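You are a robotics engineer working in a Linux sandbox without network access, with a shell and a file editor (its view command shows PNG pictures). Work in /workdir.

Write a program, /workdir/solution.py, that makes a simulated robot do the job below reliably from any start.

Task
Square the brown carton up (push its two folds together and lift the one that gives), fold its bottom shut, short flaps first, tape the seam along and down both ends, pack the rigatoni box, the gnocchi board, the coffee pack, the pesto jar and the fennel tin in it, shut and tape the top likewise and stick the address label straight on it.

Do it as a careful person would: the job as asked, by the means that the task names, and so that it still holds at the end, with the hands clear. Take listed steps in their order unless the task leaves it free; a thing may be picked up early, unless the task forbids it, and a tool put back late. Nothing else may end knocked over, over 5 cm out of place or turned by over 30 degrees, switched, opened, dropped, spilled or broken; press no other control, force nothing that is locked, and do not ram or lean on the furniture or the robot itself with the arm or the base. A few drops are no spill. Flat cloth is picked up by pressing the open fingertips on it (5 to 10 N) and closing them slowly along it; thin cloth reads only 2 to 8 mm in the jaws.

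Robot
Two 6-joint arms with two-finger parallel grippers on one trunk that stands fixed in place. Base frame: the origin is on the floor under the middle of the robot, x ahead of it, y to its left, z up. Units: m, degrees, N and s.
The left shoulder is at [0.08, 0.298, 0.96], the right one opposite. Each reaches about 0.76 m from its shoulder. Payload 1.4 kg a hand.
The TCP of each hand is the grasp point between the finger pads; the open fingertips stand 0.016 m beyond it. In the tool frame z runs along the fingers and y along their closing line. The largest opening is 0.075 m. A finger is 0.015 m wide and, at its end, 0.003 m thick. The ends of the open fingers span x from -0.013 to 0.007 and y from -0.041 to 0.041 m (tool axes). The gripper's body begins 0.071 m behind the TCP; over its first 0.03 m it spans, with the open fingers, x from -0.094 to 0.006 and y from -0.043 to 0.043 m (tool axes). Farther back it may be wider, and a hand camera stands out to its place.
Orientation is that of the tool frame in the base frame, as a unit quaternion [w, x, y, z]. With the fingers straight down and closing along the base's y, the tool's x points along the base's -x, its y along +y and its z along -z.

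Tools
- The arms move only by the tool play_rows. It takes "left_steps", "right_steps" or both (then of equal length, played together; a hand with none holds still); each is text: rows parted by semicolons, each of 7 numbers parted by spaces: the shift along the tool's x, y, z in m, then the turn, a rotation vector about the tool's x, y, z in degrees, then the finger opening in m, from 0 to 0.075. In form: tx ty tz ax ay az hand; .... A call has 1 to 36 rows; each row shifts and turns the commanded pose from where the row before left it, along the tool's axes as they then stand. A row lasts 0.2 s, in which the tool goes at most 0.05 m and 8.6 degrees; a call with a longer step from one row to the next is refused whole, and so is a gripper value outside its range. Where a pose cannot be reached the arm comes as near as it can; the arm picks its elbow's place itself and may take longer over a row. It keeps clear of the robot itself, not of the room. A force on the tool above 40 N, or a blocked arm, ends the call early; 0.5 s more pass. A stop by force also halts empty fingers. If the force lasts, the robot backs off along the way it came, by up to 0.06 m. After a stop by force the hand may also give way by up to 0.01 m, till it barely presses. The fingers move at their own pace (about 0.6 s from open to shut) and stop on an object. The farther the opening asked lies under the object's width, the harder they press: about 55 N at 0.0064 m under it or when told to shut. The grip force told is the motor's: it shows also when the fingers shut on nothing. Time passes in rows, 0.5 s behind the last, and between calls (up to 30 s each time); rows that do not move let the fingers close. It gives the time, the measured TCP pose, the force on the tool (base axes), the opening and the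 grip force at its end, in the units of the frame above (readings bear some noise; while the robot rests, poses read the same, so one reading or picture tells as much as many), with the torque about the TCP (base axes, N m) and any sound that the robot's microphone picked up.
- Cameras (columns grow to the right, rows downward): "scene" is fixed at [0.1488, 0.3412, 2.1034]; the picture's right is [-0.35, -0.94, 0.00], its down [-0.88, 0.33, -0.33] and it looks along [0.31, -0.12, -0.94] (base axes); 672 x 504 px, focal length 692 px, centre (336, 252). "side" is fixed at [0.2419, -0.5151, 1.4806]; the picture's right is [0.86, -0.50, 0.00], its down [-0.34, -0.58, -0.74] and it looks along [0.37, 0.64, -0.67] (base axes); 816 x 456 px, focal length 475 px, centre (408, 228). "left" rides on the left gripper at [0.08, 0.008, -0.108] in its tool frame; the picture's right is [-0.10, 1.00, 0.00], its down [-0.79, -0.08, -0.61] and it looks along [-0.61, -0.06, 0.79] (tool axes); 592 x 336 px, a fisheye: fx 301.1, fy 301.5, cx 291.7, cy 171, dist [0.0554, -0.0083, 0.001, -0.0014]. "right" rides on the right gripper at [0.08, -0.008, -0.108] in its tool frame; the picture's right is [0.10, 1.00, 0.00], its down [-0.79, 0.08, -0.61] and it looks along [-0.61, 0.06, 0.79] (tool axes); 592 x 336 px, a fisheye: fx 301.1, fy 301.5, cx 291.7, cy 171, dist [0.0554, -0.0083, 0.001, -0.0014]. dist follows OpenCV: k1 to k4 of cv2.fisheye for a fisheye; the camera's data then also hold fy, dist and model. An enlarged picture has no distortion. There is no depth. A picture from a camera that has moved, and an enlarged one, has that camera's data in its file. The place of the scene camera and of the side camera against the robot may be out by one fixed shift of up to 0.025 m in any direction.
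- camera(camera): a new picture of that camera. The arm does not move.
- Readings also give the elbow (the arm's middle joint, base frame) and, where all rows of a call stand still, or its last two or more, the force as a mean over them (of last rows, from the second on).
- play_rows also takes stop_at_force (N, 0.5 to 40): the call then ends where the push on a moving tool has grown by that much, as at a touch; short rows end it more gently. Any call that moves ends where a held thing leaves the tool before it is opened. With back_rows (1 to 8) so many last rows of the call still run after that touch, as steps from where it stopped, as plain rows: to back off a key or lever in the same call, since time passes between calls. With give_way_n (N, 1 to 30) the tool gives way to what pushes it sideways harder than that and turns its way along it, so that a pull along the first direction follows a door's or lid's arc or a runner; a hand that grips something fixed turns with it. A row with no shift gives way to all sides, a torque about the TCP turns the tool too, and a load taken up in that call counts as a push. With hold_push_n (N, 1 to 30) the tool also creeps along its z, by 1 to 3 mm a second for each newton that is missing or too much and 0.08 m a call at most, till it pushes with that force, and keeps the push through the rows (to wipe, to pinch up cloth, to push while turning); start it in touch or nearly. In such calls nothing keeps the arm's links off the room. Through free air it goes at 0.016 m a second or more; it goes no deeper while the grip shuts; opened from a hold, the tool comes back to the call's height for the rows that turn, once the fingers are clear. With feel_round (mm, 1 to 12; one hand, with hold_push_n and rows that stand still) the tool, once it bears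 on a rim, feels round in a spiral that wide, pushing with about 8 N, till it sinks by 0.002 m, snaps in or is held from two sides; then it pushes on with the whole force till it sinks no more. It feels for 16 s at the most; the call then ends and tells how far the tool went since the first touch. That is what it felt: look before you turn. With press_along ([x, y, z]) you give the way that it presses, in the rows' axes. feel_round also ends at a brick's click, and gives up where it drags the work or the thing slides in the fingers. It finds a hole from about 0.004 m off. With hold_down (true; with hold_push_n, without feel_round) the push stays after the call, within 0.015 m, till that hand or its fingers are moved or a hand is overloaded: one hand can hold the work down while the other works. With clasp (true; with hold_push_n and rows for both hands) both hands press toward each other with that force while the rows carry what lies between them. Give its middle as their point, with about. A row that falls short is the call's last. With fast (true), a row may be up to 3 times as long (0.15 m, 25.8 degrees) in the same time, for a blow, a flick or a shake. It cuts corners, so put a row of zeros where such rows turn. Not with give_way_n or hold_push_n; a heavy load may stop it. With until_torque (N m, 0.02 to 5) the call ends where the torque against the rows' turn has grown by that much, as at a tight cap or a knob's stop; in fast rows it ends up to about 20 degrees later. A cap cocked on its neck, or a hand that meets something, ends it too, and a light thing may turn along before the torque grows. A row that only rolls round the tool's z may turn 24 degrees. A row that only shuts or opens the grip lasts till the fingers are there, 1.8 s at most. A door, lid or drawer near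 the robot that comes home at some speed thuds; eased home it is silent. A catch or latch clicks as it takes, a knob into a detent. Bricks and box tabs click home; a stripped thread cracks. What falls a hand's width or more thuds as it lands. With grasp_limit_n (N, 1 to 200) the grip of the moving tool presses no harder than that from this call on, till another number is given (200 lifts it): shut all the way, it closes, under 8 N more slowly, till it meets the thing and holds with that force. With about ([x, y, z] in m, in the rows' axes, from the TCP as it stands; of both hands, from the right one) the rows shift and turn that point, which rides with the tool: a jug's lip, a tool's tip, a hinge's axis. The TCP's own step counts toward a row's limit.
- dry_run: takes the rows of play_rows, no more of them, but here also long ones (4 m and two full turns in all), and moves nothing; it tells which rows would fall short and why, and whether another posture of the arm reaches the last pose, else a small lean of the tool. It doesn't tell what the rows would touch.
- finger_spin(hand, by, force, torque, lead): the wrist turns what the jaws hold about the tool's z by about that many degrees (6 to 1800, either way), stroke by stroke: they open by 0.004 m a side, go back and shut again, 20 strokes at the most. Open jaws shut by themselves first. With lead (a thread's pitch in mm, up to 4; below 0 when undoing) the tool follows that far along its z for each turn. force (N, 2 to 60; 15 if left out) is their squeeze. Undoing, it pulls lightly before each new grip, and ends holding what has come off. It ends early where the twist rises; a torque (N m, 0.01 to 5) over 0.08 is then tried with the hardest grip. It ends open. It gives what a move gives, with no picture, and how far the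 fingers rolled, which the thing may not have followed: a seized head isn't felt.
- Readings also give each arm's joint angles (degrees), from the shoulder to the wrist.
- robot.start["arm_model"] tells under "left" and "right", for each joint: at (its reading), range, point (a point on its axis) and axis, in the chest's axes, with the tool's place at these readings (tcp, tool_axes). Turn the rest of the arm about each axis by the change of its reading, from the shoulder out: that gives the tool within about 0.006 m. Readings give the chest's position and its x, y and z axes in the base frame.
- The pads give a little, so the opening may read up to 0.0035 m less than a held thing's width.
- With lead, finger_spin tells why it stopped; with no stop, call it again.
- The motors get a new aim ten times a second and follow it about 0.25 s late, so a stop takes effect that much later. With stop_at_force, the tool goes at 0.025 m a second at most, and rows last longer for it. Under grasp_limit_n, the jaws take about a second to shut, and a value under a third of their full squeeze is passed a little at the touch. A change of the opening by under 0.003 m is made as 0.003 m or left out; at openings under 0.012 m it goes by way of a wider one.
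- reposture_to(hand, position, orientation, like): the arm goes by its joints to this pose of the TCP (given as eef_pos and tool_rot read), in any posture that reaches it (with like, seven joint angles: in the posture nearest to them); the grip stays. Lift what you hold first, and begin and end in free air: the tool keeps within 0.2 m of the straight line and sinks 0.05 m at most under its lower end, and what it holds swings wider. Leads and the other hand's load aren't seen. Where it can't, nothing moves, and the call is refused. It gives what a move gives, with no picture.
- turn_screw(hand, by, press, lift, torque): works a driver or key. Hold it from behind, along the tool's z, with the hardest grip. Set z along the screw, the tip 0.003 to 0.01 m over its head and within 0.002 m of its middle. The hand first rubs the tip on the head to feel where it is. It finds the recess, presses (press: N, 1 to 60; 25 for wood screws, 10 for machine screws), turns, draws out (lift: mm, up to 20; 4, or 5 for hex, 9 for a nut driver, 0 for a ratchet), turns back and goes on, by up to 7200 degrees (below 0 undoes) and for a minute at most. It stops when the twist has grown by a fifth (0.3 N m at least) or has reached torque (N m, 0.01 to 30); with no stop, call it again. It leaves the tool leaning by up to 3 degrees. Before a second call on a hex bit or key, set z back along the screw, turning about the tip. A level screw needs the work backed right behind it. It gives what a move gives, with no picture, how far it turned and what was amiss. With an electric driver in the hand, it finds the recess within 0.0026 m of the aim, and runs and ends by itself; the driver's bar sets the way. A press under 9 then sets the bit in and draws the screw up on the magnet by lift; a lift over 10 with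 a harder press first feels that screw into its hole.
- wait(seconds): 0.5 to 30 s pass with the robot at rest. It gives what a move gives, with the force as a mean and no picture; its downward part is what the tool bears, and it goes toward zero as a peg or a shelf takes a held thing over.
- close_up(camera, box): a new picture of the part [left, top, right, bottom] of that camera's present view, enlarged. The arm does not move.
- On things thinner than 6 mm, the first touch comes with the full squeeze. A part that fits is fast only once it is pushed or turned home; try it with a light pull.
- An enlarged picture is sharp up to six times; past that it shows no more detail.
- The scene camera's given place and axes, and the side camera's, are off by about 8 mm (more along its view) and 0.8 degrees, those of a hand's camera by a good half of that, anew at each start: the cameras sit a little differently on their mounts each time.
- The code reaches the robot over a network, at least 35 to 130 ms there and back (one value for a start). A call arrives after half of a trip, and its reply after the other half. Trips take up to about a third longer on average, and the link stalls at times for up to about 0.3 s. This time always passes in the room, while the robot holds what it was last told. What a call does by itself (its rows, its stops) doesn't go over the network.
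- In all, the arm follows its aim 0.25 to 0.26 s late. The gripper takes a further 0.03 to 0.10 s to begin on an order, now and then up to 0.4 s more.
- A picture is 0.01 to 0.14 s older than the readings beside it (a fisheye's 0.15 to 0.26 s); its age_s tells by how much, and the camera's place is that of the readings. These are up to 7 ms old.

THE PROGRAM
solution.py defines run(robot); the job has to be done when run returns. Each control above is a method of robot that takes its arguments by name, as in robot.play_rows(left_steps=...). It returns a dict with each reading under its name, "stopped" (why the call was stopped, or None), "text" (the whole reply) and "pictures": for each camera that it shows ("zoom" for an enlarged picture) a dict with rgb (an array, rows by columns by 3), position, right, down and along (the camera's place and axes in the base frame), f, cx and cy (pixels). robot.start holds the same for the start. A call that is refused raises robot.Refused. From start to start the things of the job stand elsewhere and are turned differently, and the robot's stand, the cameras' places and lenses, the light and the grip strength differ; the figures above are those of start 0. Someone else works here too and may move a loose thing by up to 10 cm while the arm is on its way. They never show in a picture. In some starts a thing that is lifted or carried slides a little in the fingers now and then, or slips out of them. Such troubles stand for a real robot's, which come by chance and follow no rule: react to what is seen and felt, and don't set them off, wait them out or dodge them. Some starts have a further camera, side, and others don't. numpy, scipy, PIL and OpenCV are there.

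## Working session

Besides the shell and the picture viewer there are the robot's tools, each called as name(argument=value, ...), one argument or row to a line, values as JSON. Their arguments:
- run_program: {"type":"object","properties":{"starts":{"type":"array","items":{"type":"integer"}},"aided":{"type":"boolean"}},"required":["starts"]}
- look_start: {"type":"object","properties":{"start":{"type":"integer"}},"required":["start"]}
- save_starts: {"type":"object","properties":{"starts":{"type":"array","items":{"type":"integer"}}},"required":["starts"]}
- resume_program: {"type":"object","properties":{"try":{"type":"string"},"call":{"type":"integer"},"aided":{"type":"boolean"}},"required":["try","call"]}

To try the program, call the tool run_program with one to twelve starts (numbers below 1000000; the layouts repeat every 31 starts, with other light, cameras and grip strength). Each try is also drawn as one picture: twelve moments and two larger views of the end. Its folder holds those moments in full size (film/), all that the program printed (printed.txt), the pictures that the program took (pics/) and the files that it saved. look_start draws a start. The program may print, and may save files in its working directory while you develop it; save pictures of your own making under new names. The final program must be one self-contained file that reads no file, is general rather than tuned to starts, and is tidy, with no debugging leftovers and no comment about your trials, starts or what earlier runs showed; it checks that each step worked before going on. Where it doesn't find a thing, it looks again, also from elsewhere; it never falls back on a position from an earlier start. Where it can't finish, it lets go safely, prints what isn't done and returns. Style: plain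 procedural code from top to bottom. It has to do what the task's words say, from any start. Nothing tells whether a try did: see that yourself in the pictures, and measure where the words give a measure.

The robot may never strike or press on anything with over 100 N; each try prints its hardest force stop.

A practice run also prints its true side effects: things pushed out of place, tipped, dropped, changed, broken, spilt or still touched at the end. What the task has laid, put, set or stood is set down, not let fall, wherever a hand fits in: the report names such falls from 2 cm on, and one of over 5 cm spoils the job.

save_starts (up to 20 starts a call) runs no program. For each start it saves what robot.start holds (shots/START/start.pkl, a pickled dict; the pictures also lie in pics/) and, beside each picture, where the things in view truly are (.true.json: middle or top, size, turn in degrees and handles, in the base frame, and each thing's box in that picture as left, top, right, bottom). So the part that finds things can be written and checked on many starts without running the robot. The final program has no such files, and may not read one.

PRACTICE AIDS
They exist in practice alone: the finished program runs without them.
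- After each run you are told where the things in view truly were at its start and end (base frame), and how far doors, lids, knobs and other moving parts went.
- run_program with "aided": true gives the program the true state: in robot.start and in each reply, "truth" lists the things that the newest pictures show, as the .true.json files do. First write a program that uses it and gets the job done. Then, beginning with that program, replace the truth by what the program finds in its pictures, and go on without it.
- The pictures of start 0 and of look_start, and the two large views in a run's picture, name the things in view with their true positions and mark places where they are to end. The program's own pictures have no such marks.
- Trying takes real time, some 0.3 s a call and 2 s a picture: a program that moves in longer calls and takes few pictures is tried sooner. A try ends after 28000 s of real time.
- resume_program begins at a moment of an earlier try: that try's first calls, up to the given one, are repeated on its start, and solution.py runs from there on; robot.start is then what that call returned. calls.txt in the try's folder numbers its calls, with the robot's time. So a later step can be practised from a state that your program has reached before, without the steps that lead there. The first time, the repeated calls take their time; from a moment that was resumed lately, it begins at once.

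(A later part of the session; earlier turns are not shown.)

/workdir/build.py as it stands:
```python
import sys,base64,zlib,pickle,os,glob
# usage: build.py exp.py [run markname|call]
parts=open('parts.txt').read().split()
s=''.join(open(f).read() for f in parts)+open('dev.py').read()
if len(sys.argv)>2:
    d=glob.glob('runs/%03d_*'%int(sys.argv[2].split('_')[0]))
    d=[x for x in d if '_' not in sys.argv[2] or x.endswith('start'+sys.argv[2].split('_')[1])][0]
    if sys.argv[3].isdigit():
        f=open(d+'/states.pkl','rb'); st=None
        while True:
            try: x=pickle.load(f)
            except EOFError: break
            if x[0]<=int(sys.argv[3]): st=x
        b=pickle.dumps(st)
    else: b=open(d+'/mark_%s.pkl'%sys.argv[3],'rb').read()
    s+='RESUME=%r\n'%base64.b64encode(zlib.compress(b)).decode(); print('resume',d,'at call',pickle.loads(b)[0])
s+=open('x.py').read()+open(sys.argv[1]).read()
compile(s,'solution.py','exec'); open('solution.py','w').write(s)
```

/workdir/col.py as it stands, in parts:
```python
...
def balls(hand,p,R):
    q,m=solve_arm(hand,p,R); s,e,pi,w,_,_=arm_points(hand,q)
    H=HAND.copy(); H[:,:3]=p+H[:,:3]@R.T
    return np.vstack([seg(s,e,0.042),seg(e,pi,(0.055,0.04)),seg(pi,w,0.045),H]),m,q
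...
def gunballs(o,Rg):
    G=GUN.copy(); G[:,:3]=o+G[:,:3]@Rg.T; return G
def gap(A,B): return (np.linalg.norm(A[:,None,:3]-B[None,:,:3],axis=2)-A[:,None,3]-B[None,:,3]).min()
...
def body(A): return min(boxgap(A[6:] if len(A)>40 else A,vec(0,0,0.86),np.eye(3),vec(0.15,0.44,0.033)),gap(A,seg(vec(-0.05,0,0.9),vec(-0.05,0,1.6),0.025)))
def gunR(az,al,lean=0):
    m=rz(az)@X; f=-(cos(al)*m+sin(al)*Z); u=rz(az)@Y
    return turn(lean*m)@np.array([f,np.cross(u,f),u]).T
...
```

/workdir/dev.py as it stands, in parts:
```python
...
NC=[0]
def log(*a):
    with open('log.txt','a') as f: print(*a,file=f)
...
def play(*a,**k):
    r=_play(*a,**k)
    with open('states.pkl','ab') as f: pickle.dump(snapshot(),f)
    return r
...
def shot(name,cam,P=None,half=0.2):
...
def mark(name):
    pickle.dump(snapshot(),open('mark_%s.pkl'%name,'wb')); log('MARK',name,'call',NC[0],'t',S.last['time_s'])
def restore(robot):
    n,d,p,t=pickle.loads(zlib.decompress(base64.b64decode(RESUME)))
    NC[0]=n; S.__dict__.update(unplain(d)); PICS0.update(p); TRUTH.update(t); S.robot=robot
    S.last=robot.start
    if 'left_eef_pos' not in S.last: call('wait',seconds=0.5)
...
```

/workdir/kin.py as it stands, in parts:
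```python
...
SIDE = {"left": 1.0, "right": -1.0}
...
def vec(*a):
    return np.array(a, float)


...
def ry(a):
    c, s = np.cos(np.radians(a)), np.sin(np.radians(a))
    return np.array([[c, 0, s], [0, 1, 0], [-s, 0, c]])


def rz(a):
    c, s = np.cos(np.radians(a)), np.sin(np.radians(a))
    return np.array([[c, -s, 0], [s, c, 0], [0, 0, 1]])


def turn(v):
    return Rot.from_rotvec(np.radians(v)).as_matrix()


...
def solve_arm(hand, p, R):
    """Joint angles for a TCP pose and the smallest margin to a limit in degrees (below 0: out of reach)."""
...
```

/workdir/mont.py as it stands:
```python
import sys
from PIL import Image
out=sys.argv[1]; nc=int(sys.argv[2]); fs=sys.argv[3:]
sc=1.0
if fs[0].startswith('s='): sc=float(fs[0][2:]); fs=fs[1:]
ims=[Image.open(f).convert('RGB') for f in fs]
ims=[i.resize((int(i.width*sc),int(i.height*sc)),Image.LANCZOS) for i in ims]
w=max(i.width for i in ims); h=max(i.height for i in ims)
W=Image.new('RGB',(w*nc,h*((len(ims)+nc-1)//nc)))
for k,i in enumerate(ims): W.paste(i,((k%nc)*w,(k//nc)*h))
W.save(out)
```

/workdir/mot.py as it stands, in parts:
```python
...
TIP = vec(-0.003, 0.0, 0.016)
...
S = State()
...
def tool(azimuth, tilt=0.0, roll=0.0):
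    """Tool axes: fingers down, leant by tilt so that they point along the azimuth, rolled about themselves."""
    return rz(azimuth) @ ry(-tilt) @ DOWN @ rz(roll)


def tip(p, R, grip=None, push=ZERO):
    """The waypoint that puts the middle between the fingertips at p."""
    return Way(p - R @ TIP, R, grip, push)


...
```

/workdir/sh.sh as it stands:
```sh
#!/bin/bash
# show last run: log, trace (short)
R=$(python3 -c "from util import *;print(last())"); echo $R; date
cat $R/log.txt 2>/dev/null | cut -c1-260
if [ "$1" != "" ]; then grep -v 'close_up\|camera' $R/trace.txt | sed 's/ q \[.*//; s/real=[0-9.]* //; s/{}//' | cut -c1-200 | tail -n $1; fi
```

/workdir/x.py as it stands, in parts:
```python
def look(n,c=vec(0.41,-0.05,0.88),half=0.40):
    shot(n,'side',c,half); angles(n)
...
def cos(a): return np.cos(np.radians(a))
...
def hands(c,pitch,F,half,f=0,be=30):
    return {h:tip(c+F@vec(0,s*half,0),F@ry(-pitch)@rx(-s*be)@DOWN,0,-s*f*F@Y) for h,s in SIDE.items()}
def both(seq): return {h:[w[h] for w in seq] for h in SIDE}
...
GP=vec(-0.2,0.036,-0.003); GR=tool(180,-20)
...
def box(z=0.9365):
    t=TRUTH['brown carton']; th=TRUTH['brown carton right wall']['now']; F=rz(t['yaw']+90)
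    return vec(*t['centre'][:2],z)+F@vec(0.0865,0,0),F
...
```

```bash
cd /workdir; cat > t.py <<'E'
from col import *
import itertools
def right(c,az,e,z,al,GR,GP=vec(-0.2,0.036,-0.003)):
    Rg=gunR(az,al); o=c+rz(az)@vec(e,0,z); B,m,q=balls('right',o+Rg@GP,Rg@GR); G=gunballs(o,Rg)
    return np.vstack([B,G]),m,min(body(B),body(G)),q
def lefts(c,az,pts,straddle=False):
    out=[]
    for e,d in pts:
        P=c+rz(az)@vec(e,d,0.003)
        for a,t in ([(az+180,t) for t in (0,20,40)]+[(az,t) for t in (0,20,40)] if straddle else [(a,t) for a in (-135,-90,-45,0,45) for t in (0,20,40)]):
            for lean in ((-20,0,20) if straddle else (0,)):
                R=turn(lean*rz(az)@X)@tool(a,t); B,m,q=balls('left',P-R@TIP,R)
                if m>8 and body(B)>0.01: out.append((B,(e,d,a,t,lean)))
    return out
for az in (75,90,105,120,135,150,165):
  for cx,cy in ((0.36,-0.1),(0.42,-0.15),(0.42,-0.05),(0.47,-0.1),(0.47,0.0)):
    best=[]
    L={H:(lefts(vec(cx,cy,H),az,[(e,d) for e in (-0.06,0,0.05,0.09) for d in (-0.055,0.055)]),lefts(vec(cx,cy,H),az,[(0.085,0),(0.04,0)],True)) for H in (0.9365,0.854)}
    for kind,g in [(180,g) for g in (-40,-20,0,20,40)]+[(0,g) for g in (-20,0,20,40)]:
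        GRr=tool(kind,g); res=[]
        for H in (0.9365,0.854):
            c=vec(cx,cy,H)
            st=max((right(c,az,-0.1335,-0.055,al,GRr) for al in (88,100,112)),key=lambda r:min(r[1],r[2]*500))
            en=max((right(c,az,0.1335,-0.05,al,GRr) for al in (35,45)),key=lambda r:min(r[1],r[2]*500))
            mid=max((right(c,az,0.11,0.012,al,GRr) for al in (45,)),key=lambda r:min(r[1],r[2]*500))
            res.append((st,en,mid))
        m=min(min(r[1],r[2]*500) for x in res for r in x)
        if m<3: continue
        ge=[max([(gap(B,x[1][0]),i) for B,i in L[H][0]]+[(-1,0)]) for x,H in zip(res,L)]
        gs=[max([(gap(B,x[0][0]),i) for B,i in L[H][1]]+[(-1,0)]) for x,H in zip(res,L)]
        best.append((min(m,500*min(x[0] for x in ge+gs)),kind,g,round(m),[round(x[0],3) for x in gs],[(round(x[0],3),x[1]) for x in ge]))
    best.sort(key=lambda b:-b[0])
    for b in best[:1]: print(az,(cx,cy),'%.0f'%b[0],*b[1:])
E
time python3 t.py 2>&1 | sed 's/np.float64//g'
```

```text
75 (0.42, -0.15) -2 180 0 6 [(0.191), (0.191)] [((-0.004), (0.09, 0.055, -45, 20, 0)), ((-0.002), (0.05, 0.055, -90, 20, 0))]
90 (0.42, -0.15) -1 180 0 13 [(0.191), (0.204)] [((-0.001), (0.09, 0.055, -45, 20, 0)), ((0.011), (0.05, 0.055, -45, 20, 0))]
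90 (0.42, -0.05) 11 180 0 14 [(0.191), (0.191)] [((0.021), (0.05, 0.055, -45, 20, 0)), ((0.028), (0.05, 0.055, -45, 20, 0))]
90 (0.47, -0.1) -1 180 0 21 [(0.191), (0.191)] [((-0.001), (0.09, 0.055, -45, 20, 0)), ((0.018), (0.05, 0.055, -45, 20, 0))]
105 (0.36, -0.1) 8 180 0 14 [(0.204), (0.204)] [((0.016), (0, 0.055, -45, 40, 0)), ((0.028), (0.05, 0.055, 0, 20, 0))]
105 (0.42, -0.15) 2 180 0 25 [(0.204), (0.202)] [((0.003), (0.09, 0.055, 0, 40, 0)), ((0.024), (0, 0.055, -45, 40, 0))]
105 (0.42, -0.05) 7 180 0 22 [(0.191), (0.202)] [((0.013), (0, 0.055, -45, 40, 0)), ((0.027), (0.05, 0.055, 0, 20, 0))]
105 (0.47, -0.1) 2 180 0 29 [(0.204), (0.191)] [((0.003), (0.09, 0.055, 0, 40, 0)), ((0.028), (0.05, 0.055, 0, 20, 0))]
105 (0.47, 0.0) 7 180 0 30 [(0.191), (0.191)] [((0.013), (0.05, 0.055, 0, 20, 0)), ((0.031), (0, 0.055, -45, 20, 0))]
120 (0.36, -0.1) 5 180 0 6 [(0.204), (0.202)] [((0.009), (0.05, -0.055, -90, 40, 0)), ((0.032), (0, -0.055, -90, 40, 0))]
120 (0.42, -0.15) -5 180 -20 26 [(0.191), (0.191)] [((-0.01), (0.09, -0.055, -90, 40, 0)), ((0.009), (0.05, -0.055, -90, 40, 0))]
120 (0.42, -0.05) 6 180 0 29 [(0.202), (0.191)] [((0.012), (0.05, 0.055, 0, 40, 0)), ((0.03), (0.05, 0.055, 0, 40, 0))]
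120 (0.47, -0.1) -0 180 0 25 [(0.191), (0.191)] [((-0.001), (0.09, 0.055, 0, 40, 0)), ((0.03), (0.05, 0.055, 0, 40, 0))]
120 (0.47, 0.0) 9 180 0 32 [(0.191), (0.191)] [((0.017), (0.05, 0.055, 0, 40, 0)), ((0.034), (0, 0.055, 0, 40, 0))]
135 (0.36, -0.1) 12 180 -40 15 [(0.193), (0.193)] [((0.024), (0.05, -0.055, -90, 40, 0)), ((0.039), (0, -0.055, -90, 40, 0))]
135 (0.42, -0.15) 12 180 -20 18 [(0.191), (0.191)] [((0.024), (0.05, -0.055, -90, 40, 0)), ((0.048), (0, -0.055, -90, 40, 0))]
135 (0.42, -0.05) 10 180 -20 18 [(0.191), (0.191)] [((0.02), (0.05, -0.055, -90, 40, 0)), ((0.028), (0, -0.055, -90, 40, 0))]
135 (0.47, -0.1) 1 180 -20 35 [(0.191), (0.191)] [((0.001), (0.05, -0.055, -90, 40, 0)), ((0.024), (0.05, -0.055, -90, 40, 0))]
135 (0.47, 0.0) -0 180 0 26 [(0.191), (0.204)] [((-0.001), (0.05, 0.055, 0, 40, 0)), ((0.029), (0, 0.055, 0, 40, 0))]
150 (0.36, -0.1) 6 180 -20 6 [(0.191), (0.149)] [((0.105), (-0.06, -0.055, -90, 40, 0)), ((0.122), (-0.06, -0.055, -90, 40, 0))]
150 (0.42, -0.15) 13 180 -20 13 [(0.191), (0.191)] [((0.073), (0, -0.055, -90, 40, 0)), ((0.073), (0, -0.055, -90, 40, 0))]
150 (0.42, -0.05) 16 180 -20 16 [(0.191), (0.191)] [((0.066), (0, -0.055, -90, 40, 0)), ((0.073), (0, -0.055, -90, 40, 0))]
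150 (0.47, -0.1) 15 180 -20 24 [(0.191), (0.191)] [((0.03), (0.05, -0.055, -90, 40, 0)), ((0.073), (0, -0.055, -90, 40, 0))]
150 (0.47, 0.0) 15 180 -20 31 [(0.191), (0.191)] [((0.03), (0.05, -0.055, -90, 40, 0)), ((0.045), (0, -0.055, -90, 40, 0))]
165 (0.42, -0.15) 3 180 -20 3 [(0.158), (0.191)] [((0.084), (-0.06, -0.055, -45, 40, 0)), ((0.134), (-0.06, -0.055, -90, 40, 0))]
165 (0.42, -0.05) 14 180 -20 14 [(0.191), (0.191)] [((0.124), (-0.06, -0.055, -90, 40, 0)), ((0.134), (-0.06, -0.055, -90, 40, 0))]
165 (0.47, 0.0) 13 180 0 13 [(0.191), (0.191)] [((0.084), (-0.06, -0.055, -45, 40, 0)), ((0.108), (-0.06, -0.055, -90, 40, 0))]
real	0m4.129s
user	0m4.288s
sys	0m0.036s
```

```bash
cd /workdir; cat > t.py <<'E'
from col import *
for H in (0.9365,0.854):
  for cx,cy in ((0.36,-0.1),(0.42,-0.04),(0.47,-0.05)):
    for tl in (50,60):
        out=[]
        for lam in (0,20,40,60):
            ms=[];Bs=[]
            for h,s in SIDE.items():
                R=ry(-lam)@tool(-90*s,tl); w=tip(vec(cx+0.0865-0.01,cy+s*0.0815,H),R); B,m,q=balls(h,w.p,w.R); ms.append(round(m)); Bs.append(B)
            out.append('%s b%.2f'%(ms,min(map(body,Bs))))
        print(H,cx,cy,tl,*out)
print('clasp')
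for H in (0.88,0.80):
 for cx,cy in ((0.38,-0.1),(0.42,-0.05),(0.46,-0.05)):
  for az in (60,75,90,105,120,135,150):
    ok=[]
    for be in (30,15):
      o=[]
      for pitch in range(-20,81,10):
        w=hands(vec(cx,cy,H),pitch,rz(az-90),0.123,0,be); r=[balls(h,w[h].p,w[h].R) for h in SIDE]
        if min(x[1] for x in r)>4 and min(body(x[0]) for x in r)>0.005 and gap(r[0][0],r[1][0])>0.01: o.append(pitch)
      ok.append((o[0],o[-1]) if o else None)
    print(H,cx,cy,az,ok)
E
python3 t.py
```

```text
0.9365 0.36 -0.1 50 [46, 22] b0.15 [56, 29] b0.16 [51, 29] b0.17 [38, 23] b0.13
0.9365 0.36 -0.1 60 [37, 20] b0.15 [45, 22] b0.16 [47, 22] b0.17 [36, 23] b0.13
0.9365 0.42 -0.04 50 [36, 25] b0.14 [48, 41] b0.16 [49, 39] b0.16 [42, 36] b0.16
0.9365 0.42 -0.04 60 [31, 28] b0.14 [37, 30] b0.16 [42, 33] b0.16 [41, 34] b0.16
0.9365 0.47 -0.05 50 [12, 10] b0.11 [48, 38] b0.14 [48, 37] b0.16 [41, 34] b0.16
0.9365 0.47 -0.05 60 [31, 15] b0.12 [37, 30] b0.14 [42, 31] b0.15 [41, 32] b0.15
0.854 0.36 -0.1 50 [46, 29] b0.14 [56, 29] b0.16 [44, 29] b0.14 [26, 18] b0.07
0.854 0.36 -0.1 60 [37, 22] b0.15 [45, 22] b0.15 [42, 22] b0.13 [20, 23] b0.08
0.854 0.42 -0.04 50 [41, 39] b0.13 [48, 41] b0.15 [49, 39] b0.15 [31, 32] b0.12
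0.854 0.42 -0.04 60 [31, 28] b0.13 [37, 30] b0.15 [42, 33] b0.15 [28, 32] b0.13
0.854 0.47 -0.05 50 [37, 29] b0.11 [48, 38] b0.14 [48, 37] b0.14 [39, 34] b0.14
0.854 0.47 -0.05 60 [31, 28] b0.12 [37, 30] b0.13 [42, 31] b0.14 [36, 32] b0.13
clasp
0.88 0.38 -0.1 60 [(10, 40), (10, 70)]
0.88 0.38 -0.1 75 [(-10, 50), (0, 60)]
0.88 0.38 -0.1 90 [(-20, 70), (-10, 60)]
0.88 0.38 -0.1 105 [(0, 80), (-10, 80)]
0.88 0.38 -0.1 120 [(10, 80), (0, 80)]
0.88 0.38 -0.1 135 [(20, 30), (10, 40)]
0.88 0.38 -0.1 150 [None, None]
0.88 0.42 -0.05 60 [(10, 70), (10, 80)]
0.88 0.42 -0.05 75 [(0, 70), (0, 80)]
0.88 0.42 -0.05 90 [(-10, 70), (-10, 70)]
0.88 0.42 -0.05 105 [(0, 80), (0, 80)]
0.88 0.42 -0.05 120 [(10, 80), (10, 80)]
0.88 0.42 -0.05 135 [(30, 80), (20, 60)]
0.88 0.42 -0.05 150 [None, None]
0.88 0.46 -0.05 60 [(20, 80), (20, 80)]
0.88 0.46 -0.05 75 [(10, 70), (10, 80)]
0.88 0.46 -0.05 90 [(-10, 80), (0, 80)]
0.88 0.46 -0.05 105 [(10, 80), (10, 80)]
0.88 0.46 -0.05 120 [(20, 80), (10, 80)]
0.88 0.46 -0.05 135 [(40, 80), (30, 70)]
0.88 0.46 -0.05 150 [None, None]
0.8 0.38 -0.1 60 [(0, 30), (0, 50)]
0.8 0.38 -0.1 75 [(-10, 40), (-10, 50)]
0.8 0.38 -0.1 90 [(-20, 60), (-20, 60)]
0.8 0.38 -0.1 105 [(-10, 60), (-20, 60)]
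0.8 0.38 -0.1 120 [(0, 50), (-10, 50)]
0.8 0.38 -0.1 135 [(10, 10), (0, 30)]
0.8 0.38 -0.1 150 [None, None]
0.8 0.42 -0.05 60 [(10, 60), (10, 60)]
0.8 0.42 -0.05 75 [(-10, 60), (0, 60)]
0.8 0.42 -0.05 90 [(-20, 60), (-20, 60)]
0.8 0.42 -0.05 105 [(-10, 60), (-10, 70)]
0.8 0.42 -0.05 120 [(10, 60), (0, 70)]
0.8 0.42 -0.05 135 [(20, 50), (10, 60)]
0.8 0.42 -0.05 150 [(40, 40), (20, 20)]
0.8 0.46 -0.05 60 [(20, 60), (20, 70)]
0.8 0.46 -0.05 75 [(0, 60), (0, 70)]
0.8 0.46 -0.05 90 [(-20, 70), (-10, 70)]
0.8 0.46 -0.05 105 [(0, 70), (0, 70)]
0.8 0.46 -0.05 120 [(20, 70), (10, 80)]
0.8 0.46 -0.05 135 [(30, 70), (20, 70)]
0.8 0.46 -0.05 150 [(60, 60), (30, 30)]
```

```bash
cd /workdir; cat > e22.py <<'E'
def run(robot):
    restore(robot); S.point={'left':TIP,'right':TIP}
    c,F=box(); log(c,F[:2,0]); F=rz(5); c=vec(0.422,-0.038,0.9365); TL=57
    def D(lam,z,w,r=0.04,d0=0.02,up=0,f=0):
        n=F@ry(-lam)@X; rad=F@ry(-lam)@Z
        return {h:tip(c+F@vec(0.0865-d0,s*(0.1215-r),z)+up*rad+(w/2+0.0015)*n,F@ry(-lam)@tool(-90*s,TL),w,-f*Z) for h,s in SIDE.items()}
    play(both([D(0,0.11,0.045,0.0),D(0,0.05,0.045,0.0)]),rest=1); look('d0')
    play(both([D(0,0.025,0.045,0.035),D(0,-0.006,0.045,0.04,f=4)]),step=0.01,rest=1); look('d1'); shot('d1l','left'); shot('d1r','right'); mark('in')
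    play(both([D(l,-0.006,0.02*cos(l)+0.008,f=4) for l in (0,15,30)]),swing=4,rest=1); look('d2')
    play(both([D(l,-0.006,0.02*cos(l)+0.008,up=(l-30)*0.0004,f=4) for l in (45,60)]),swing=4,rest=1); look('d3'); shot('d3l','left'); shot('d3s','scene',c,0.3); mark('lean')
    e=D(60,-0.006,0.025,up=0.012)
    play(both([{h:w._replace(p=w.p-0.06*w.R@Z) for h,w in e.items()}]),step=0.012,rest=1); look('d4'); mark('out')
E
python3 build.py e22.py 28 c120
```

```text
resume runs/028_start9 at call 32
```

resume_program(
  try="028_start9",
  call=32,
  aided=true,
)

```text
start 9: the program ran to its end; ended at 71 s after 14 calls; force stops 0; side effects: none; picture: runs/038_start9/film.png
truly, at the start (base frame, m): brown carton middle [0.41, -0.045, 0.742], turned -90.0 degrees; rigatoni box middle [0.591, 0.324, 0.761], turned 10.0 degrees; brown carton inside top [0.36, -0.045, 0.828], turned -90.0 degrees; gnocchi board middle [0.455, 0.44, 0.748], turned 12.0 degrees; coffee pack middle [0.386, 0.341, 0.76], turned -20.0 degrees; pesto jar middle [0.605, 0.144, 0.766], turned 67.0 degrees; fennel tin middle [0.623, 0.008, 0.76], turned -145.0 degrees; address label middle [0.635, -0.3, 0.815], turned -90.0 degrees; red tape gun middle [0.439, -0.466, 0.769], turned 10.0 degrees; brown carton right bottom flap middle [0.315, -0.25, 0.745], turned to -0.0 degrees (shut 90.0, open 0.0); brown carton back bottom flap middle [0.311, -0.215, 0.752], turned to 0.0 degrees (shut 90.0, open 0.0); brown carton left bottom flap middle [0.315, -0.01, 0.749], turned to 0.0 degrees (shut 90.0, open 0.0); brown carton right wall middle [0.41, -0.25, 0.745], turned to 2.0 degrees (shut 90.0, open 0.0); brown carton left wall middle [0.41, -0.01, 0.749], turned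 to 2.0 degrees (shut 90.0, open 0.0); brown carton back wall middle [0.41, -0.215, 0.752], turned to 178.0 degrees (shut 90.0, open 0.0); brown carton front bottom flap middle [0.311, -0.045, 0.742], turned to 0.0 degrees (shut 90.0, open 0.0)
truly, at the end (base frame, m): brown carton middle [0.348, -0.059, 0.881], turned -88.0 degrees; rigatoni box middle [0.591, 0.324, 0.761], turned 10.0 degrees; brown carton inside top [0.435, -0.055, 0.931], turned -88.0 degrees; gnocchi board middle [0.455, 0.44, 0.748], turned 12.0 degrees; coffee pack middle [0.386, 0.341, 0.76], turned -20.0 degrees; pesto jar middle [0.605, 0.144, 0.766], turned 67.0 degrees; fennel tin middle [0.623, 0.008, 0.76], turned -145.0 degrees; address label middle [0.635, -0.3, 0.815], turned -90.0 degrees; brown carton right bottom flap middle [0.44, -0.143, 0.954], turned to 61.8 degrees (shut 90.0, open 0.0); brown carton left bottom flap middle [0.43, 0.024, 0.954], turned to 61.8 degrees (shut 90.0, open 0.0); brown carton right wall middle [0.44, -0.181, 0.881], turned to 87.2 degrees (shut 90.0, open 0.0); brown carton left wall middle [0.43, 0.063, 0.881], turned to 87.2 degrees (shut 90.0, open 0.0); brown carton back bottom flap middle [0.523, -0.06, 0.98], turned to -1.4 degrees (shut 90.0, open 0.0); brown carton back wall middle [0.522, -0.06, 0.881], turned to 92.8 degrees (shut 90.0, open 0.0); brown carton front bottom flap middle [0.347, -0.059, 0.98], turned to -1.5 degrees (shut 90.0, open 0.0); brown carton right top flap middle [0.44, -0.181, 0.787], turned to -0.0 degrees (shut 90.0, open 0.0)
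truly, parts that move: brown carton right bottom flap turns from 90 (shut) to 0 (open) degrees: -0 at the start, -0 to 116.3 on the way, 61.8 at the end; brown carton back bottom flap turns from 90 (shut) to 0 (open) degrees: 0 at the start, -4.5 to 0 on the way, -1.4 at the end; brown carton left bottom flap turns from 90 (shut) to 0 (open) degrees: 0 at the start, 0 to 116.1 on the way, 61.8 at the end; brown carton right wall turns from 90 (shut) to 0 (open) degrees: 2 at the start, 2 to 87.9 on the way, 87.2 at the end; brown carton left wall turns from 90 (shut) to 0 (open) degrees: 2 at the start, 2 to 87.9 on the way, 87.2 at the end; brown carton back wall turns from 90 (shut) to 0 (open) degrees: 178 at the start, 92.1 to 178 on the way, 92.8 at the end; brown carton front bottom flap turns from 90 (shut) to 0 (open) degrees: 0 at the start, -6.1 to 0.6 on the way, -1.5 at the end; brown carton left top flap turns from 90 (shut) to 0 (open) degrees: 0 at the start, 0 to 0 on the way, 0 at the end
```

```bash
cd /workdir; ./sh.sh 80 | grep -v play_rows | cut -c1-170; R=runs/038_start9; python3 mont.py v/m.png 3 s=0.7 $R/d0.png $R/d1.png $R/d1l.png $R/d3.png $R/d3l.png $R/d4.png
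```

```text
/workdir/runs/038_start9
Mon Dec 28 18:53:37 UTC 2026
[ 0.4213 -0.036   0.9365] [0.9976 0.0698]
d0 bbf=-1.5 btf=0.0 bw=92.3 fbf=-1.4 ftf=0.1 lbf=61.8 ltf=0.0 lw=87.7 rbf=61.8 rtf=-0.0 rw=87.7 {'centre': [0.335, -0.042, 0.881], 'yaw': -86.0, 'tilt': 90}
d1 bbf=-4.5 btf=0.0 bw=92.1 fbf=-1.4 ftf=0.1 lbf=94.8 ltf=0.0 lw=87.9 rbf=106.5 rtf=-0.0 rw=87.9 {'centre': [0.377, -0.05, 0.887], 'yaw': -84.0, 'tilt': 92}
MARK in call 38 t 61.9
d2 bbf=-1.4 btf=0.0 bw=92.3 fbf=-1.3 ftf=0.1 lbf=105.4 ltf=0.0 lw=87.7 rbf=107.3 rtf=-0.0 rw=87.7 {'centre': [0.368, -0.051, 0.881], 'yaw': -84.0, 'tilt': 90}
d3 bbf=-1.4 btf=0.0 bw=92.3 fbf=-6.1 ftf=0.1 lbf=90.0 ltf=0.0 lw=87.7 rbf=91.3 rtf=-0.0 rw=87.7 {'centre': [0.36, -0.052, 0.881], 'yaw': -84.0, 'tilt': 90}
MARK lean call 44 t 68.1
d4 bbf=-1.4 btf=0.0 bw=92.8 fbf=-1.5 ftf=0.1 lbf=61.8 ltf=0.0 lw=87.2 rbf=61.8 rtf=-0.0 rw=87.2 {'centre': [0.348, -0.059, 0.881], 'yaw': -88.0, 'tilt': 90}
MARK out call 46 t 71.2
    l cmd [0.502 0.091 0.986] err [-34.   0.  32.] rot [10.  0. -1.] ff [0. 0. 0.] F [-8.  1. -4.] w 0.0451
    r cmd [ 0.523 -0.151  0.986] err [-55.  -7.  26.] rot [-14.  -1.  -2.] ff [0. 0. 0.] F [-6.  1. -3.] w 0.0455
    !! None ['right hand out of reach, approached as far as the arm can: row 3 (row 3: joint 4 at its end (1 is at the shoulder); short by 0.016 m and 3.0 degrees)']
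    l cmd [0.505 0.051 0.93 ] err [ 3. -2.  8.] rot [-1. -1. -0.] ff [ 0.  0. -4.] F [-6.  4.  8.] w 0.0451
    r cmd [ 0.519 -0.111  0.93 ] err [-3. -1. -2.] rot [0. 1. 0.] ff [ 0.  0. -4.] F [ 3. -0.  4.] w 0.0451
    l cmd [0.493 0.05  0.938] err [-4. -5.  1.] rot [-1.  1. -1.] ff [ 0.  0. -4.] F [ 3. -1.  3.] w 0.0248
    r cmd [ 0.508 -0.112  0.938] err [-3. -0. -5.] rot [ 0.  2. -0.] ff [ 0.  0. -4.] F [ 5. -1.  3.] w 0.0270
    l cmd [0.476 0.049 0.946] err [-3. -4.  2.] rot [-1.  1. -1.] ff [ 0.  0. -4.] F [ 2. -0.  5.] w 0.0178
    r cmd [ 0.49  -0.114  0.946] err [1. 0. 0.] rot [ 1.  1. -0.] ff [ 0.  0. -4.] F [4. 1. 3.] w 0.0178
    l cmd [0.445 0.096 0.965] err [ 1. -1.  2.] rot [-0.  0.  0.] ff [0. 0. 0.] F [ 3. -2. -2.] w 0.0244
    r cmd [ 0.468 -0.166  0.965] err [ 0.  0. -2.] rot [ 0.  0. -0.] ff [0. 0. 0.] F [ 2.  0. -2.] w 0.0244
```

View /workdir/v/m.png

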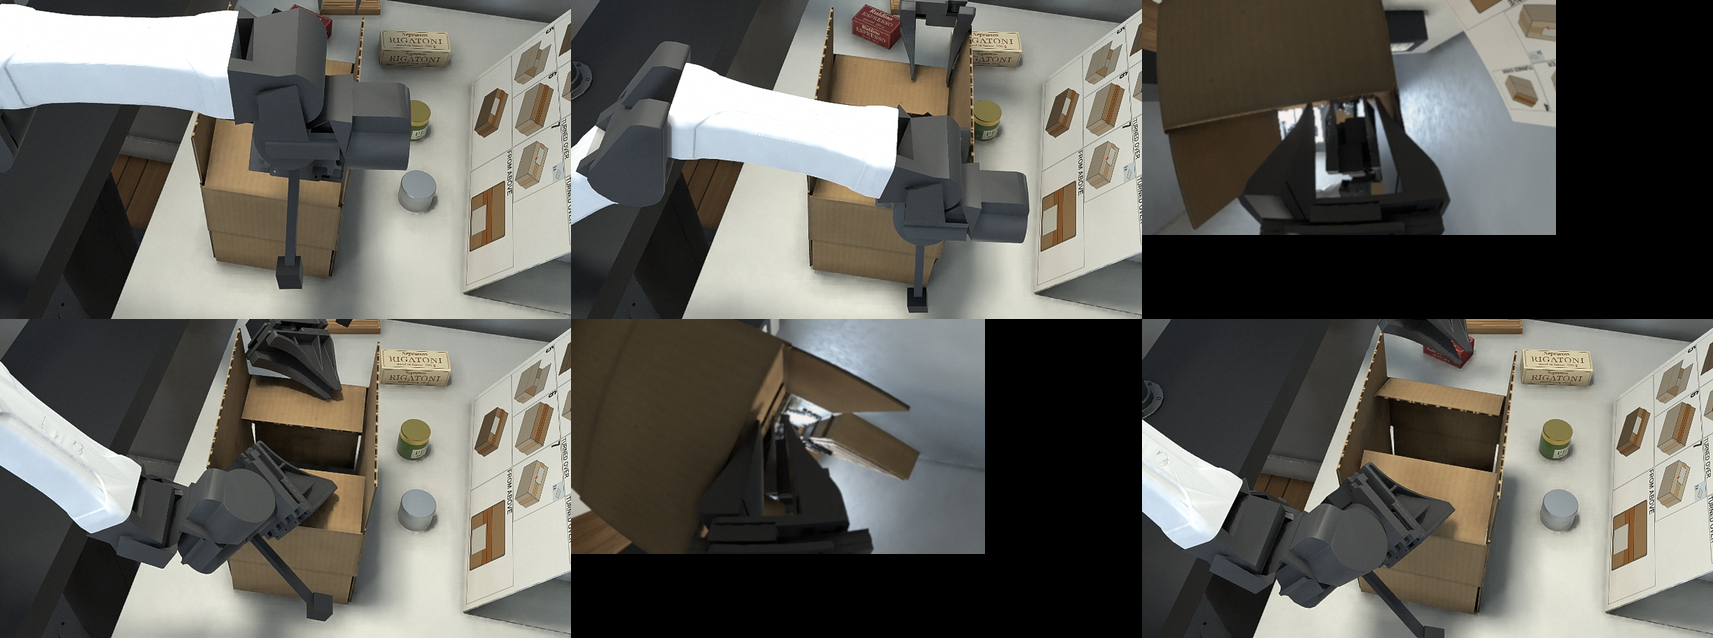

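```bash
cd /workdir; cat >> dev.py <<'E'
_command=command
def command(hand,way):
    p,R=_command(hand,way); q,m=solve_arm(hand,p,R)
    if m<1.5 and WARNED.get(hand)!=NC[0]: WARNED[hand]=NC[0]; log('LIMIT',hand,'before call',NC[0]+1,p,q.round(0),round(m,1))
    return p,R
WARNED={}
E
python3 - <<'E'
s=open('e22.py').read()
s=s.replace("play(both([D(0,0.11,0.045,0.0),D(0,0.05,0.045,0.0)]),rest=1)","play(both([D(25,0.09,0.06,-0.03,0.06),D(20,0.085,0.06,-0.04),D(5,0.05,0.05,-0.02)]),rest=1)")
s=s.replace("D(0,0.025,0.045,0.035),D(0,-0.006,0.045,0.04,f=4)","D(5,0.035,0.045,0.02),D(5,0.02,0.045,0.035),D(5,-0.006,0.045,0.04,f=4)").replace("(0,15,30)","(5,15,30)")
open('e22.py','w').write(s)
E
python3 build.py e22.py 28 c120
```

```text
resume runs/028_start9 at call 32
```

resume_program(
  try="028_start9",
  call=32,
  aided=true,
)

```text
start 9: the program ran to its end; ended at 72 s after 14 calls; force stops 0; side effects: pp carton left bottom is still touched; pp carton back bottom is still touched; picture: runs/039_start9/film.png
truly, at the start (base frame, m): brown carton middle [0.41, -0.045, 0.742], turned -90.0 degrees; rigatoni box middle [0.591, 0.324, 0.761], turned 10.0 degrees; brown carton inside top [0.36, -0.045, 0.828], turned -90.0 degrees; gnocchi board middle [0.455, 0.44, 0.748], turned 12.0 degrees; coffee pack middle [0.386, 0.341, 0.76], turned -20.0 degrees; pesto jar middle [0.605, 0.144, 0.766], turned 67.0 degrees; fennel tin middle [0.623, 0.008, 0.76], turned -145.0 degrees; address label middle [0.635, -0.3, 0.815], turned -90.0 degrees; red tape gun middle [0.439, -0.466, 0.769], turned 10.0 degrees; brown carton right bottom flap middle [0.315, -0.25, 0.745], turned to -0.0 degrees (shut 90.0, open 0.0); brown carton back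 bottom flap middle [0.311, -0.215, 0.752], turned to 0.0 degrees (shut 90.0, open 0.0); brown carton left bottom flap middle [0.315, -0.01, 0.749], turned to 0.0 degrees (shut 90.0, open 0.0); brown carton right wall middle [0.41, -0.25, 0.745], turned to 2.0 degrees (shut 90.0, open 0.0); brown carton left wall middle [0.41, -0.01, 0.749], turned to 2.0 degrees (shut 90.0, open 0.0); brown carton back wall middle [0.41, -0.215, 0.752], turned to 178.0 degrees (shut 90.0, open 0.0); brown carton front bottom flap middle [0.311, -0.045, 0.742], turned to 0.0 degrees (shut 90.0, open 0.0)
truly, at the end (base frame, m): brown carton middle [0.305, -0.037, 0.887], turned -74.0 degrees; rigatoni box middle [0.591, 0.324, 0.761], turned 10.0 degrees; brown carton inside top [0.386, -0.012, 0.94], turned -74.0 degrees; gnocchi board middle [0.455, 0.44, 0.748], turned 12.0 degrees; coffee pack middle [0.386, 0.341, 0.76], turned -20.0 degrees; pesto jar middle [0.605, 0.144, 0.766], turned 67.0 degrees; fennel tin middle [0.623, 0.008, 0.76], turned -145.0 degrees; address label middle [0.635, -0.3, 0.815], turned -90.0 degrees; brown carton left bottom flap middle [0.364, 0.061, 0.941], turned to 86.9 degrees (shut 90.0, open 0.0); brown carton right wall middle [0.422, -0.134, 0.898], turned to 88.0 degrees (shut 90.0, open 0.0); brown carton back bottom flap middle [0.444, 0.001, 0.984], turned to 36.9 degrees (shut 90.0, open 0.0); brown carton right bottom flap middle [0.409, -0.09, 0.948], turned to 88.4 degrees (shut 90.0, open 0.0); brown carton left wall middle [0.356, 0.101, 0.885], turned to 88.0 degrees (shut 90.0, open 0.0); brown carton back wall middle [0.473, 0.004, 0.895], turned to 92.0 degrees (shut 90.0, open 0.0); brown carton right top flap middle [0.427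, -0.138, 0.803], turned to -0.0 degrees (shut 90.0, open 0.0); brown carton left top flap middle [0.361, 0.097, 0.79], turned to 0.0 degrees (shut 90.0, open 0.0)
truly, parts that move: brown carton right bottom flap turns from 90 (shut) to 0 (open) degrees: -0 at the start, -0 to 109.6 on the way, 88.4 at the end; brown carton back bottom flap turns from 90 (shut) to 0 (open) degrees: 0 at the start, -1.5 to 48.9 on the way, 36.9 at the end; brown carton left bottom flap turns from 90 (shut) to 0 (open) degrees: 0 at the start, 0 to 109.8 on the way, 86.9 at the end; brown carton right wall turns from 90 (shut) to 0 (open) degrees: 2 at the start, 2 to 88 on the way, 88 at the end; brown carton left wall turns from 90 (shut) to 0 (open) degrees: 2 at the start, 2 to 88 on the way, 88 at the end; brown carton back wall turns from 90 (shut) to 0 (open) degrees: 178 at the start, 92 to 178 on the way, 92 at the end; brown carton front bottom flap turns from 90 (shut) to 0 (open) degrees: 0 at the start, -1.4 to 0 on the way, -1.4 at the end; brown carton left top flap turns from 90 (shut) to 0 (open) degrees: 0 at the start, 0 to 0 on the way, 0 at the end
```

```bash
cd /workdir; ./sh.sh 80 | grep -v play_rows | cut -c1-170; R=runs/039_start9; python3 mont.py v/m.png 3 s=0.7 $R/d0.png $R/d1.png $R/d1l.png $R/d3.png $R/d3l.png $R/d4.png
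```

```text
/workdir/runs/039_start9
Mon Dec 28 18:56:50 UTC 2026
[ 0.4213 -0.036   0.9365] [0.9976 0.0698]
LIMIT right before call 33 [ 0.5279 -0.1844  0.9994] [ -0.  52.  33.  97.  32. -98.] -8.5
d0 bbf=-1.5 btf=0.0 bw=92.3 fbf=-1.4 ftf=0.1 lbf=61.8 ltf=0.0 lw=87.7 rbf=61.8 rtf=-0.0 rw=87.7 {'centre': [0.335, -0.042, 0.881], 'yaw': -86.0, 'tilt': 90}
d1 bbf=-1.5 btf=0.0 bw=92.3 fbf=-1.4 ftf=0.1 lbf=103.3 ltf=0.0 lw=87.7 rbf=102.3 rtf=-0.0 rw=87.7 {'centre': [0.336, -0.041, 0.881], 'yaw': -86.0, 'tilt': 90}
MARK in call 38 t 63.4
d2 bbf=23.4 btf=0.0 bw=92.4 fbf=-1.4 ftf=0.1 lbf=109.8 ltf=0.0 lw=87.6 rbf=109.5 rtf=-0.0 rw=87.6 {'centre': [0.331, -0.041, 0.881], 'yaw': -85.0, 'tilt': 90}
d3 bbf=48.9 btf=0.0 bw=92.3 fbf=-1.4 ftf=0.1 lbf=93.6 ltf=0.0 lw=87.7 rbf=94.3 rtf=-0.0 rw=87.7 {'centre': [0.316, -0.043, 0.881], 'yaw': -85.0, 'tilt': 90}
MARK lean call 44 t 69.4
d4 bbf=36.9 btf=0.0 bw=92.0 fbf=-1.4 ftf=0.1 lbf=86.9 ltf=0.0 lw=88.0 rbf=88.4 rtf=-0.0 rw=88.0 {'centre': [0.305, -0.037, 0.887], 'yaw': -74.0, 'tilt': 88}
MARK out call 46 t 72.3
    l cmd [0.502 0.111 0.989] err [ 1.  8. 14.] rot [ 1. -5. -0.] ff [0. 0. 0.] F [-5.  0. -2.] w 0.0500
    r cmd [ 0.527 -0.171  0.989] err [ 3. -7. 22.] rot [ 1. -8. -0.] ff [0. 0. 0.] F [-10.   2.  -4.] w 0.0503
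    !! None ['right hand out of reach, approached as far as the arm can: row 10 (row 10: joint 4 at its end (1 is at the shoulder); short by 0.006 m and 2.0 degrees)']
    l cmd [0.505 0.051 0.933] err [-0. -3.  1.] rot [-1.  1.  0.] ff [ 0.  0. -4.] F [-1.  0.  5.] w 0.0451
    r cmd [ 0.519 -0.111  0.933] err [-3. -1.  0.] rot [ 1.  1. -0.] ff [ 0.  0. -4.] F [-8. -1.  4.] w 0.0455
    l cmd [0.493 0.05  0.938] err [-3. -3. -3.] rot [-1.  2.  1.] ff [ 0.  0. -4.] F [ 5. -1.  2.] w 0.0244
    r cmd [ 0.508 -0.112  0.938] err [-4. -1. -4.] rot [ 0.  2. -0.] ff [ 0.  0. -4.] F [ 6. -1.  4.] w 0.0248
    l cmd [0.476 0.049 0.946] err [-1. -2.  0.] rot [-1.  1.  1.] ff [ 0.  0. -4.] F [ 2. -0.  5.] w 0.0178
    r cmd [ 0.49  -0.114  0.946] err [-1. -1. -1.] rot [ 0.  1. -0.] ff [ 0.  0. -4.] F [4. 1. 3.] w 0.0181
    l cmd [0.445 0.096 0.965] err [-2. -1. -4.] rot [-1.  2.  1.] ff [0. 0. 0.] F [ 4. -3. -1.] w 0.0248
    r cmd [ 0.468 -0.166  0.965] err [-1. -2. -2.] rot [-0.  1. -0.] ff [0. 0. 0.] F [ 1.  1. -2.] w 0.0252
```

View /workdir/v/m.png

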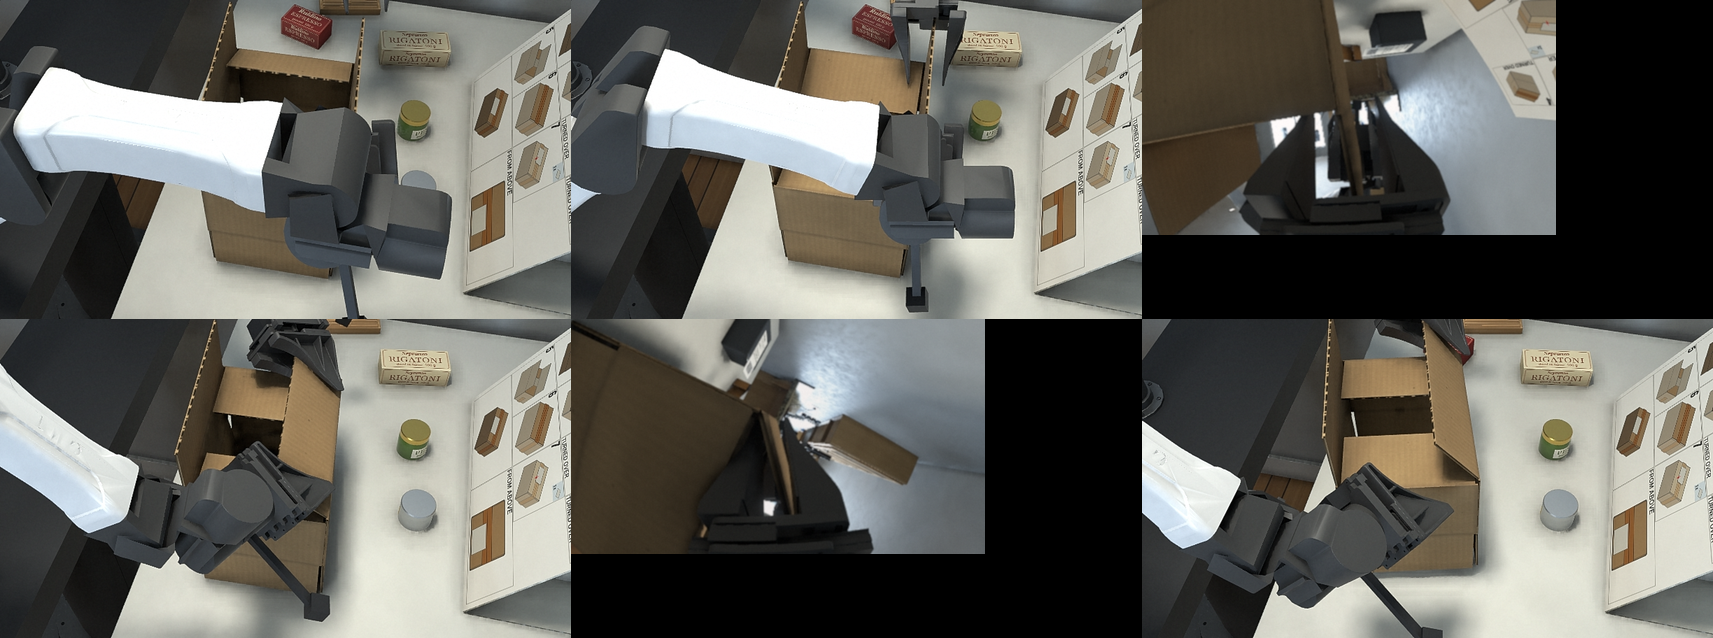

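```bash
cd /workdir; cat > t.py <<'E'
from col import *
def right(c,az,e,z,al,GR,GP=vec(-0.2,0.036,-0.003)):
    Rg=gunR(az,al); o=c+rz(az)@vec(e,0,z); B,m,q=balls('right',o+Rg@GP,Rg@GR); G=gunballs(o,Rg)
    return np.vstack([B,G]),m,min(body(B),body(G)),q
def left(c,az,e,d,a,t,lean=0):
    R=turn(lean*rz(az)@X)@tool(a,t); return balls('left',c+rz(az)@vec(e,d,0.003)-R@TIP,R)
for g in (-20,-35):
 for az in (130,140):
  for cx,cy in ((0.37,-0.1),(0.41,-0.14),(0.41,-0.06),(0.46,-0.1),(0.46,-0.02)):
    s='g%d az%d (%.2f,%.2f)'%(g,az,cx,cy)
    for H in (0.9365,0.854):
        c=vec(cx,cy,H); GRr=tool(180,g)
        ms=[min(r[1],r[2]*500) for r in [right(c,az,*a,GRr) for a in ((-0.15,-0.055,95),(-0.11,0.022,95),(0.02,0.012,95),(0.02,0.012,70),(0.12,0.012,70),(0.13,0.02,42),(0.1335,-0.055,42),(0.17,0.04,50))]]
        en=[right(c,az,*a,GRr)[0] for a in ((0.12,0.012,70),(0.13,0.02,42),(0.1335,-0.055,42))]
        best=(-1,)
        for e in (-0.06,-0.03,0,0.03,0.06):
          for a in (-120,-100,-80):
            for t in (30,45,55):
                B,m,q=left(c,az,e,-0.06,a,t)
                if m>8: best=max(best,(round(min(gap(B,x) for x in en),3),e,a,t))
        s+=' | '+' '.join('%2d'%m for m in ms)+' '+str(best)
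    print(s)
E
python3 t.py | sed 's/np.float64//g'
```

```text
g-20 az130 (0.37,-0.10) | 41 45 65 62 51 17 16 15 ((0.017), 0.03, -120, 55) | 41 45 45 42 49 17 10 15 ((0.021), 0, -120, 55)
g-20 az130 (0.41,-0.14) | 37 40 56 62 62 31 30 33 ((0.015), 0, -100, 55) | 37 40 50 42 45 31 12 33 ((0.017), 0.03, -120, 55)
g-20 az130 (0.41,-0.06) | 47 52 69 71 55 30 29 31 ((-0.018), 0.06, -100, 55) | 47 52 54 51 55 30 12 31 ((0.003), 0, -80, 55)
g-20 az130 (0.46,-0.10) | 43 46 61 72 66 37 37 39 ((-0.007), 0.06, -100, 55) | 43 46 61 53 55 37 28 39 ((-0.004), 0.06, -100, 55)
g-20 az130 (0.46,-0.02) | 52 56 70 72 59 35 35 37 ((-0.046), 0.03, -100, 55) | 52 56 66 64 59 35 28 37 ((-0.015), 0.03, -80, 55)
g-20 az140 (0.37,-0.10) | 35 38 53 60 60  5  4  3 ((0.055), -0.06, -100, 55) | 35 38 49 40 42  5  3  2 ((0.066), -0.06, -100, 55)
g-20 az140 (0.41,-0.14) | 31 33 44 61 60 27 26 24 ((0.046), -0.03, -100, 55) | 31 33 44 41 40 27 10 24 ((0.059), -0.06, -100, 55)
g-20 az140 (0.41,-0.06) | 40 43 58 68 66 24 23 22 ((0.026), -0.03, -100, 55) | 40 43 57 48 50 24 10 22 ((0.033), -0.06, -100, 55)
g-20 az140 (0.46,-0.10) | 36 26 50 70 68 45 44 45 ((0.026), 0, -100, 55) | 36 38 50 51 48 45 23 45 ((0.033), -0.03, -100, 55)
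g-20 az140 (0.46,-0.02) | 44 29 61 73 71 43 42 41 ((-0.003), 0, -100, 55) | 44 47 61 61 62 43 23 41 ((0.011), 0, -80, 55)
g-35 az130 (0.37,-0.10) | 45 30 41 44 37 20 20  9 ((0.017), 0.03, -120, 55) | 49 50 60 60 52 20 19 20 ((0.017), 0.03, -120, 55)
g-35 az130 (0.41,-0.14) | 38 22 39 46 41 27 26 26 ((0.011), 0, -100, 55) | 46 45 58 59 60 27 22 31 ((0.017), 0.03, -120, 55)
g-35 az130 (0.41,-0.06) | 47 30 43 45 38 26 26 -3 ((-0.023), -0.06, -100, 55) | 54 52 62 64 55 26 22 30 ((-0.009), 0.06, -100, 55)
g-35 az130 (0.46,-0.10) | 26 -2 39 47 43 31 31 29 ((-0.007), 0.06, -100, 55) | 50 45 59 67 63 31 29 35 ((-0.008), 0.06, -100, 55)
g-35 az130 (0.46,-0.02) | 32 -1 40 43 28  2 29 -30 ((-0.051), 0.06, -100, 55) | 57 50 61 64 57 29 29 17 ((-0.028), 0.06, -80, 45)
g-35 az140 (0.37,-0.10) | 36 20 37 45 41  7  6  6 ((0.055), -0.06, -100, 55) | 44 43 56 56 51  7  6  6 ((0.066), -0.06, -100, 55)
g-35 az140 (0.41,-0.14) | 20 -4 33 46 43 25 24 24 ((0.046), -0.03, -100, 55) | 41 34 52 56 56 25 22 24 ((0.059), -0.06, -100, 55)
g-35 az140 (0.41,-0.06) | 33  3 39 47 44 25 24 24 ((0.026), -0.03, -100, 55) | 48 44 58 65 63 25 22 24 ((0.031), -0.03, -100, 55)
g-35 az140 (0.46,-0.10) | -10 -33 33 48 47 36 36 40 ((0.026), 0, -100, 55) | 32 20 54 67 65 36 25 40 ((0.033), -0.03, -100, 55)
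g-35 az140 (0.46,-0.02) | -6 -32 30 47 43 35 35 23 ((-0.003), 0, -100, 55) | 36 20 57 67 64 35 25 39 ((0.002), 0.03, -100, 55)
```

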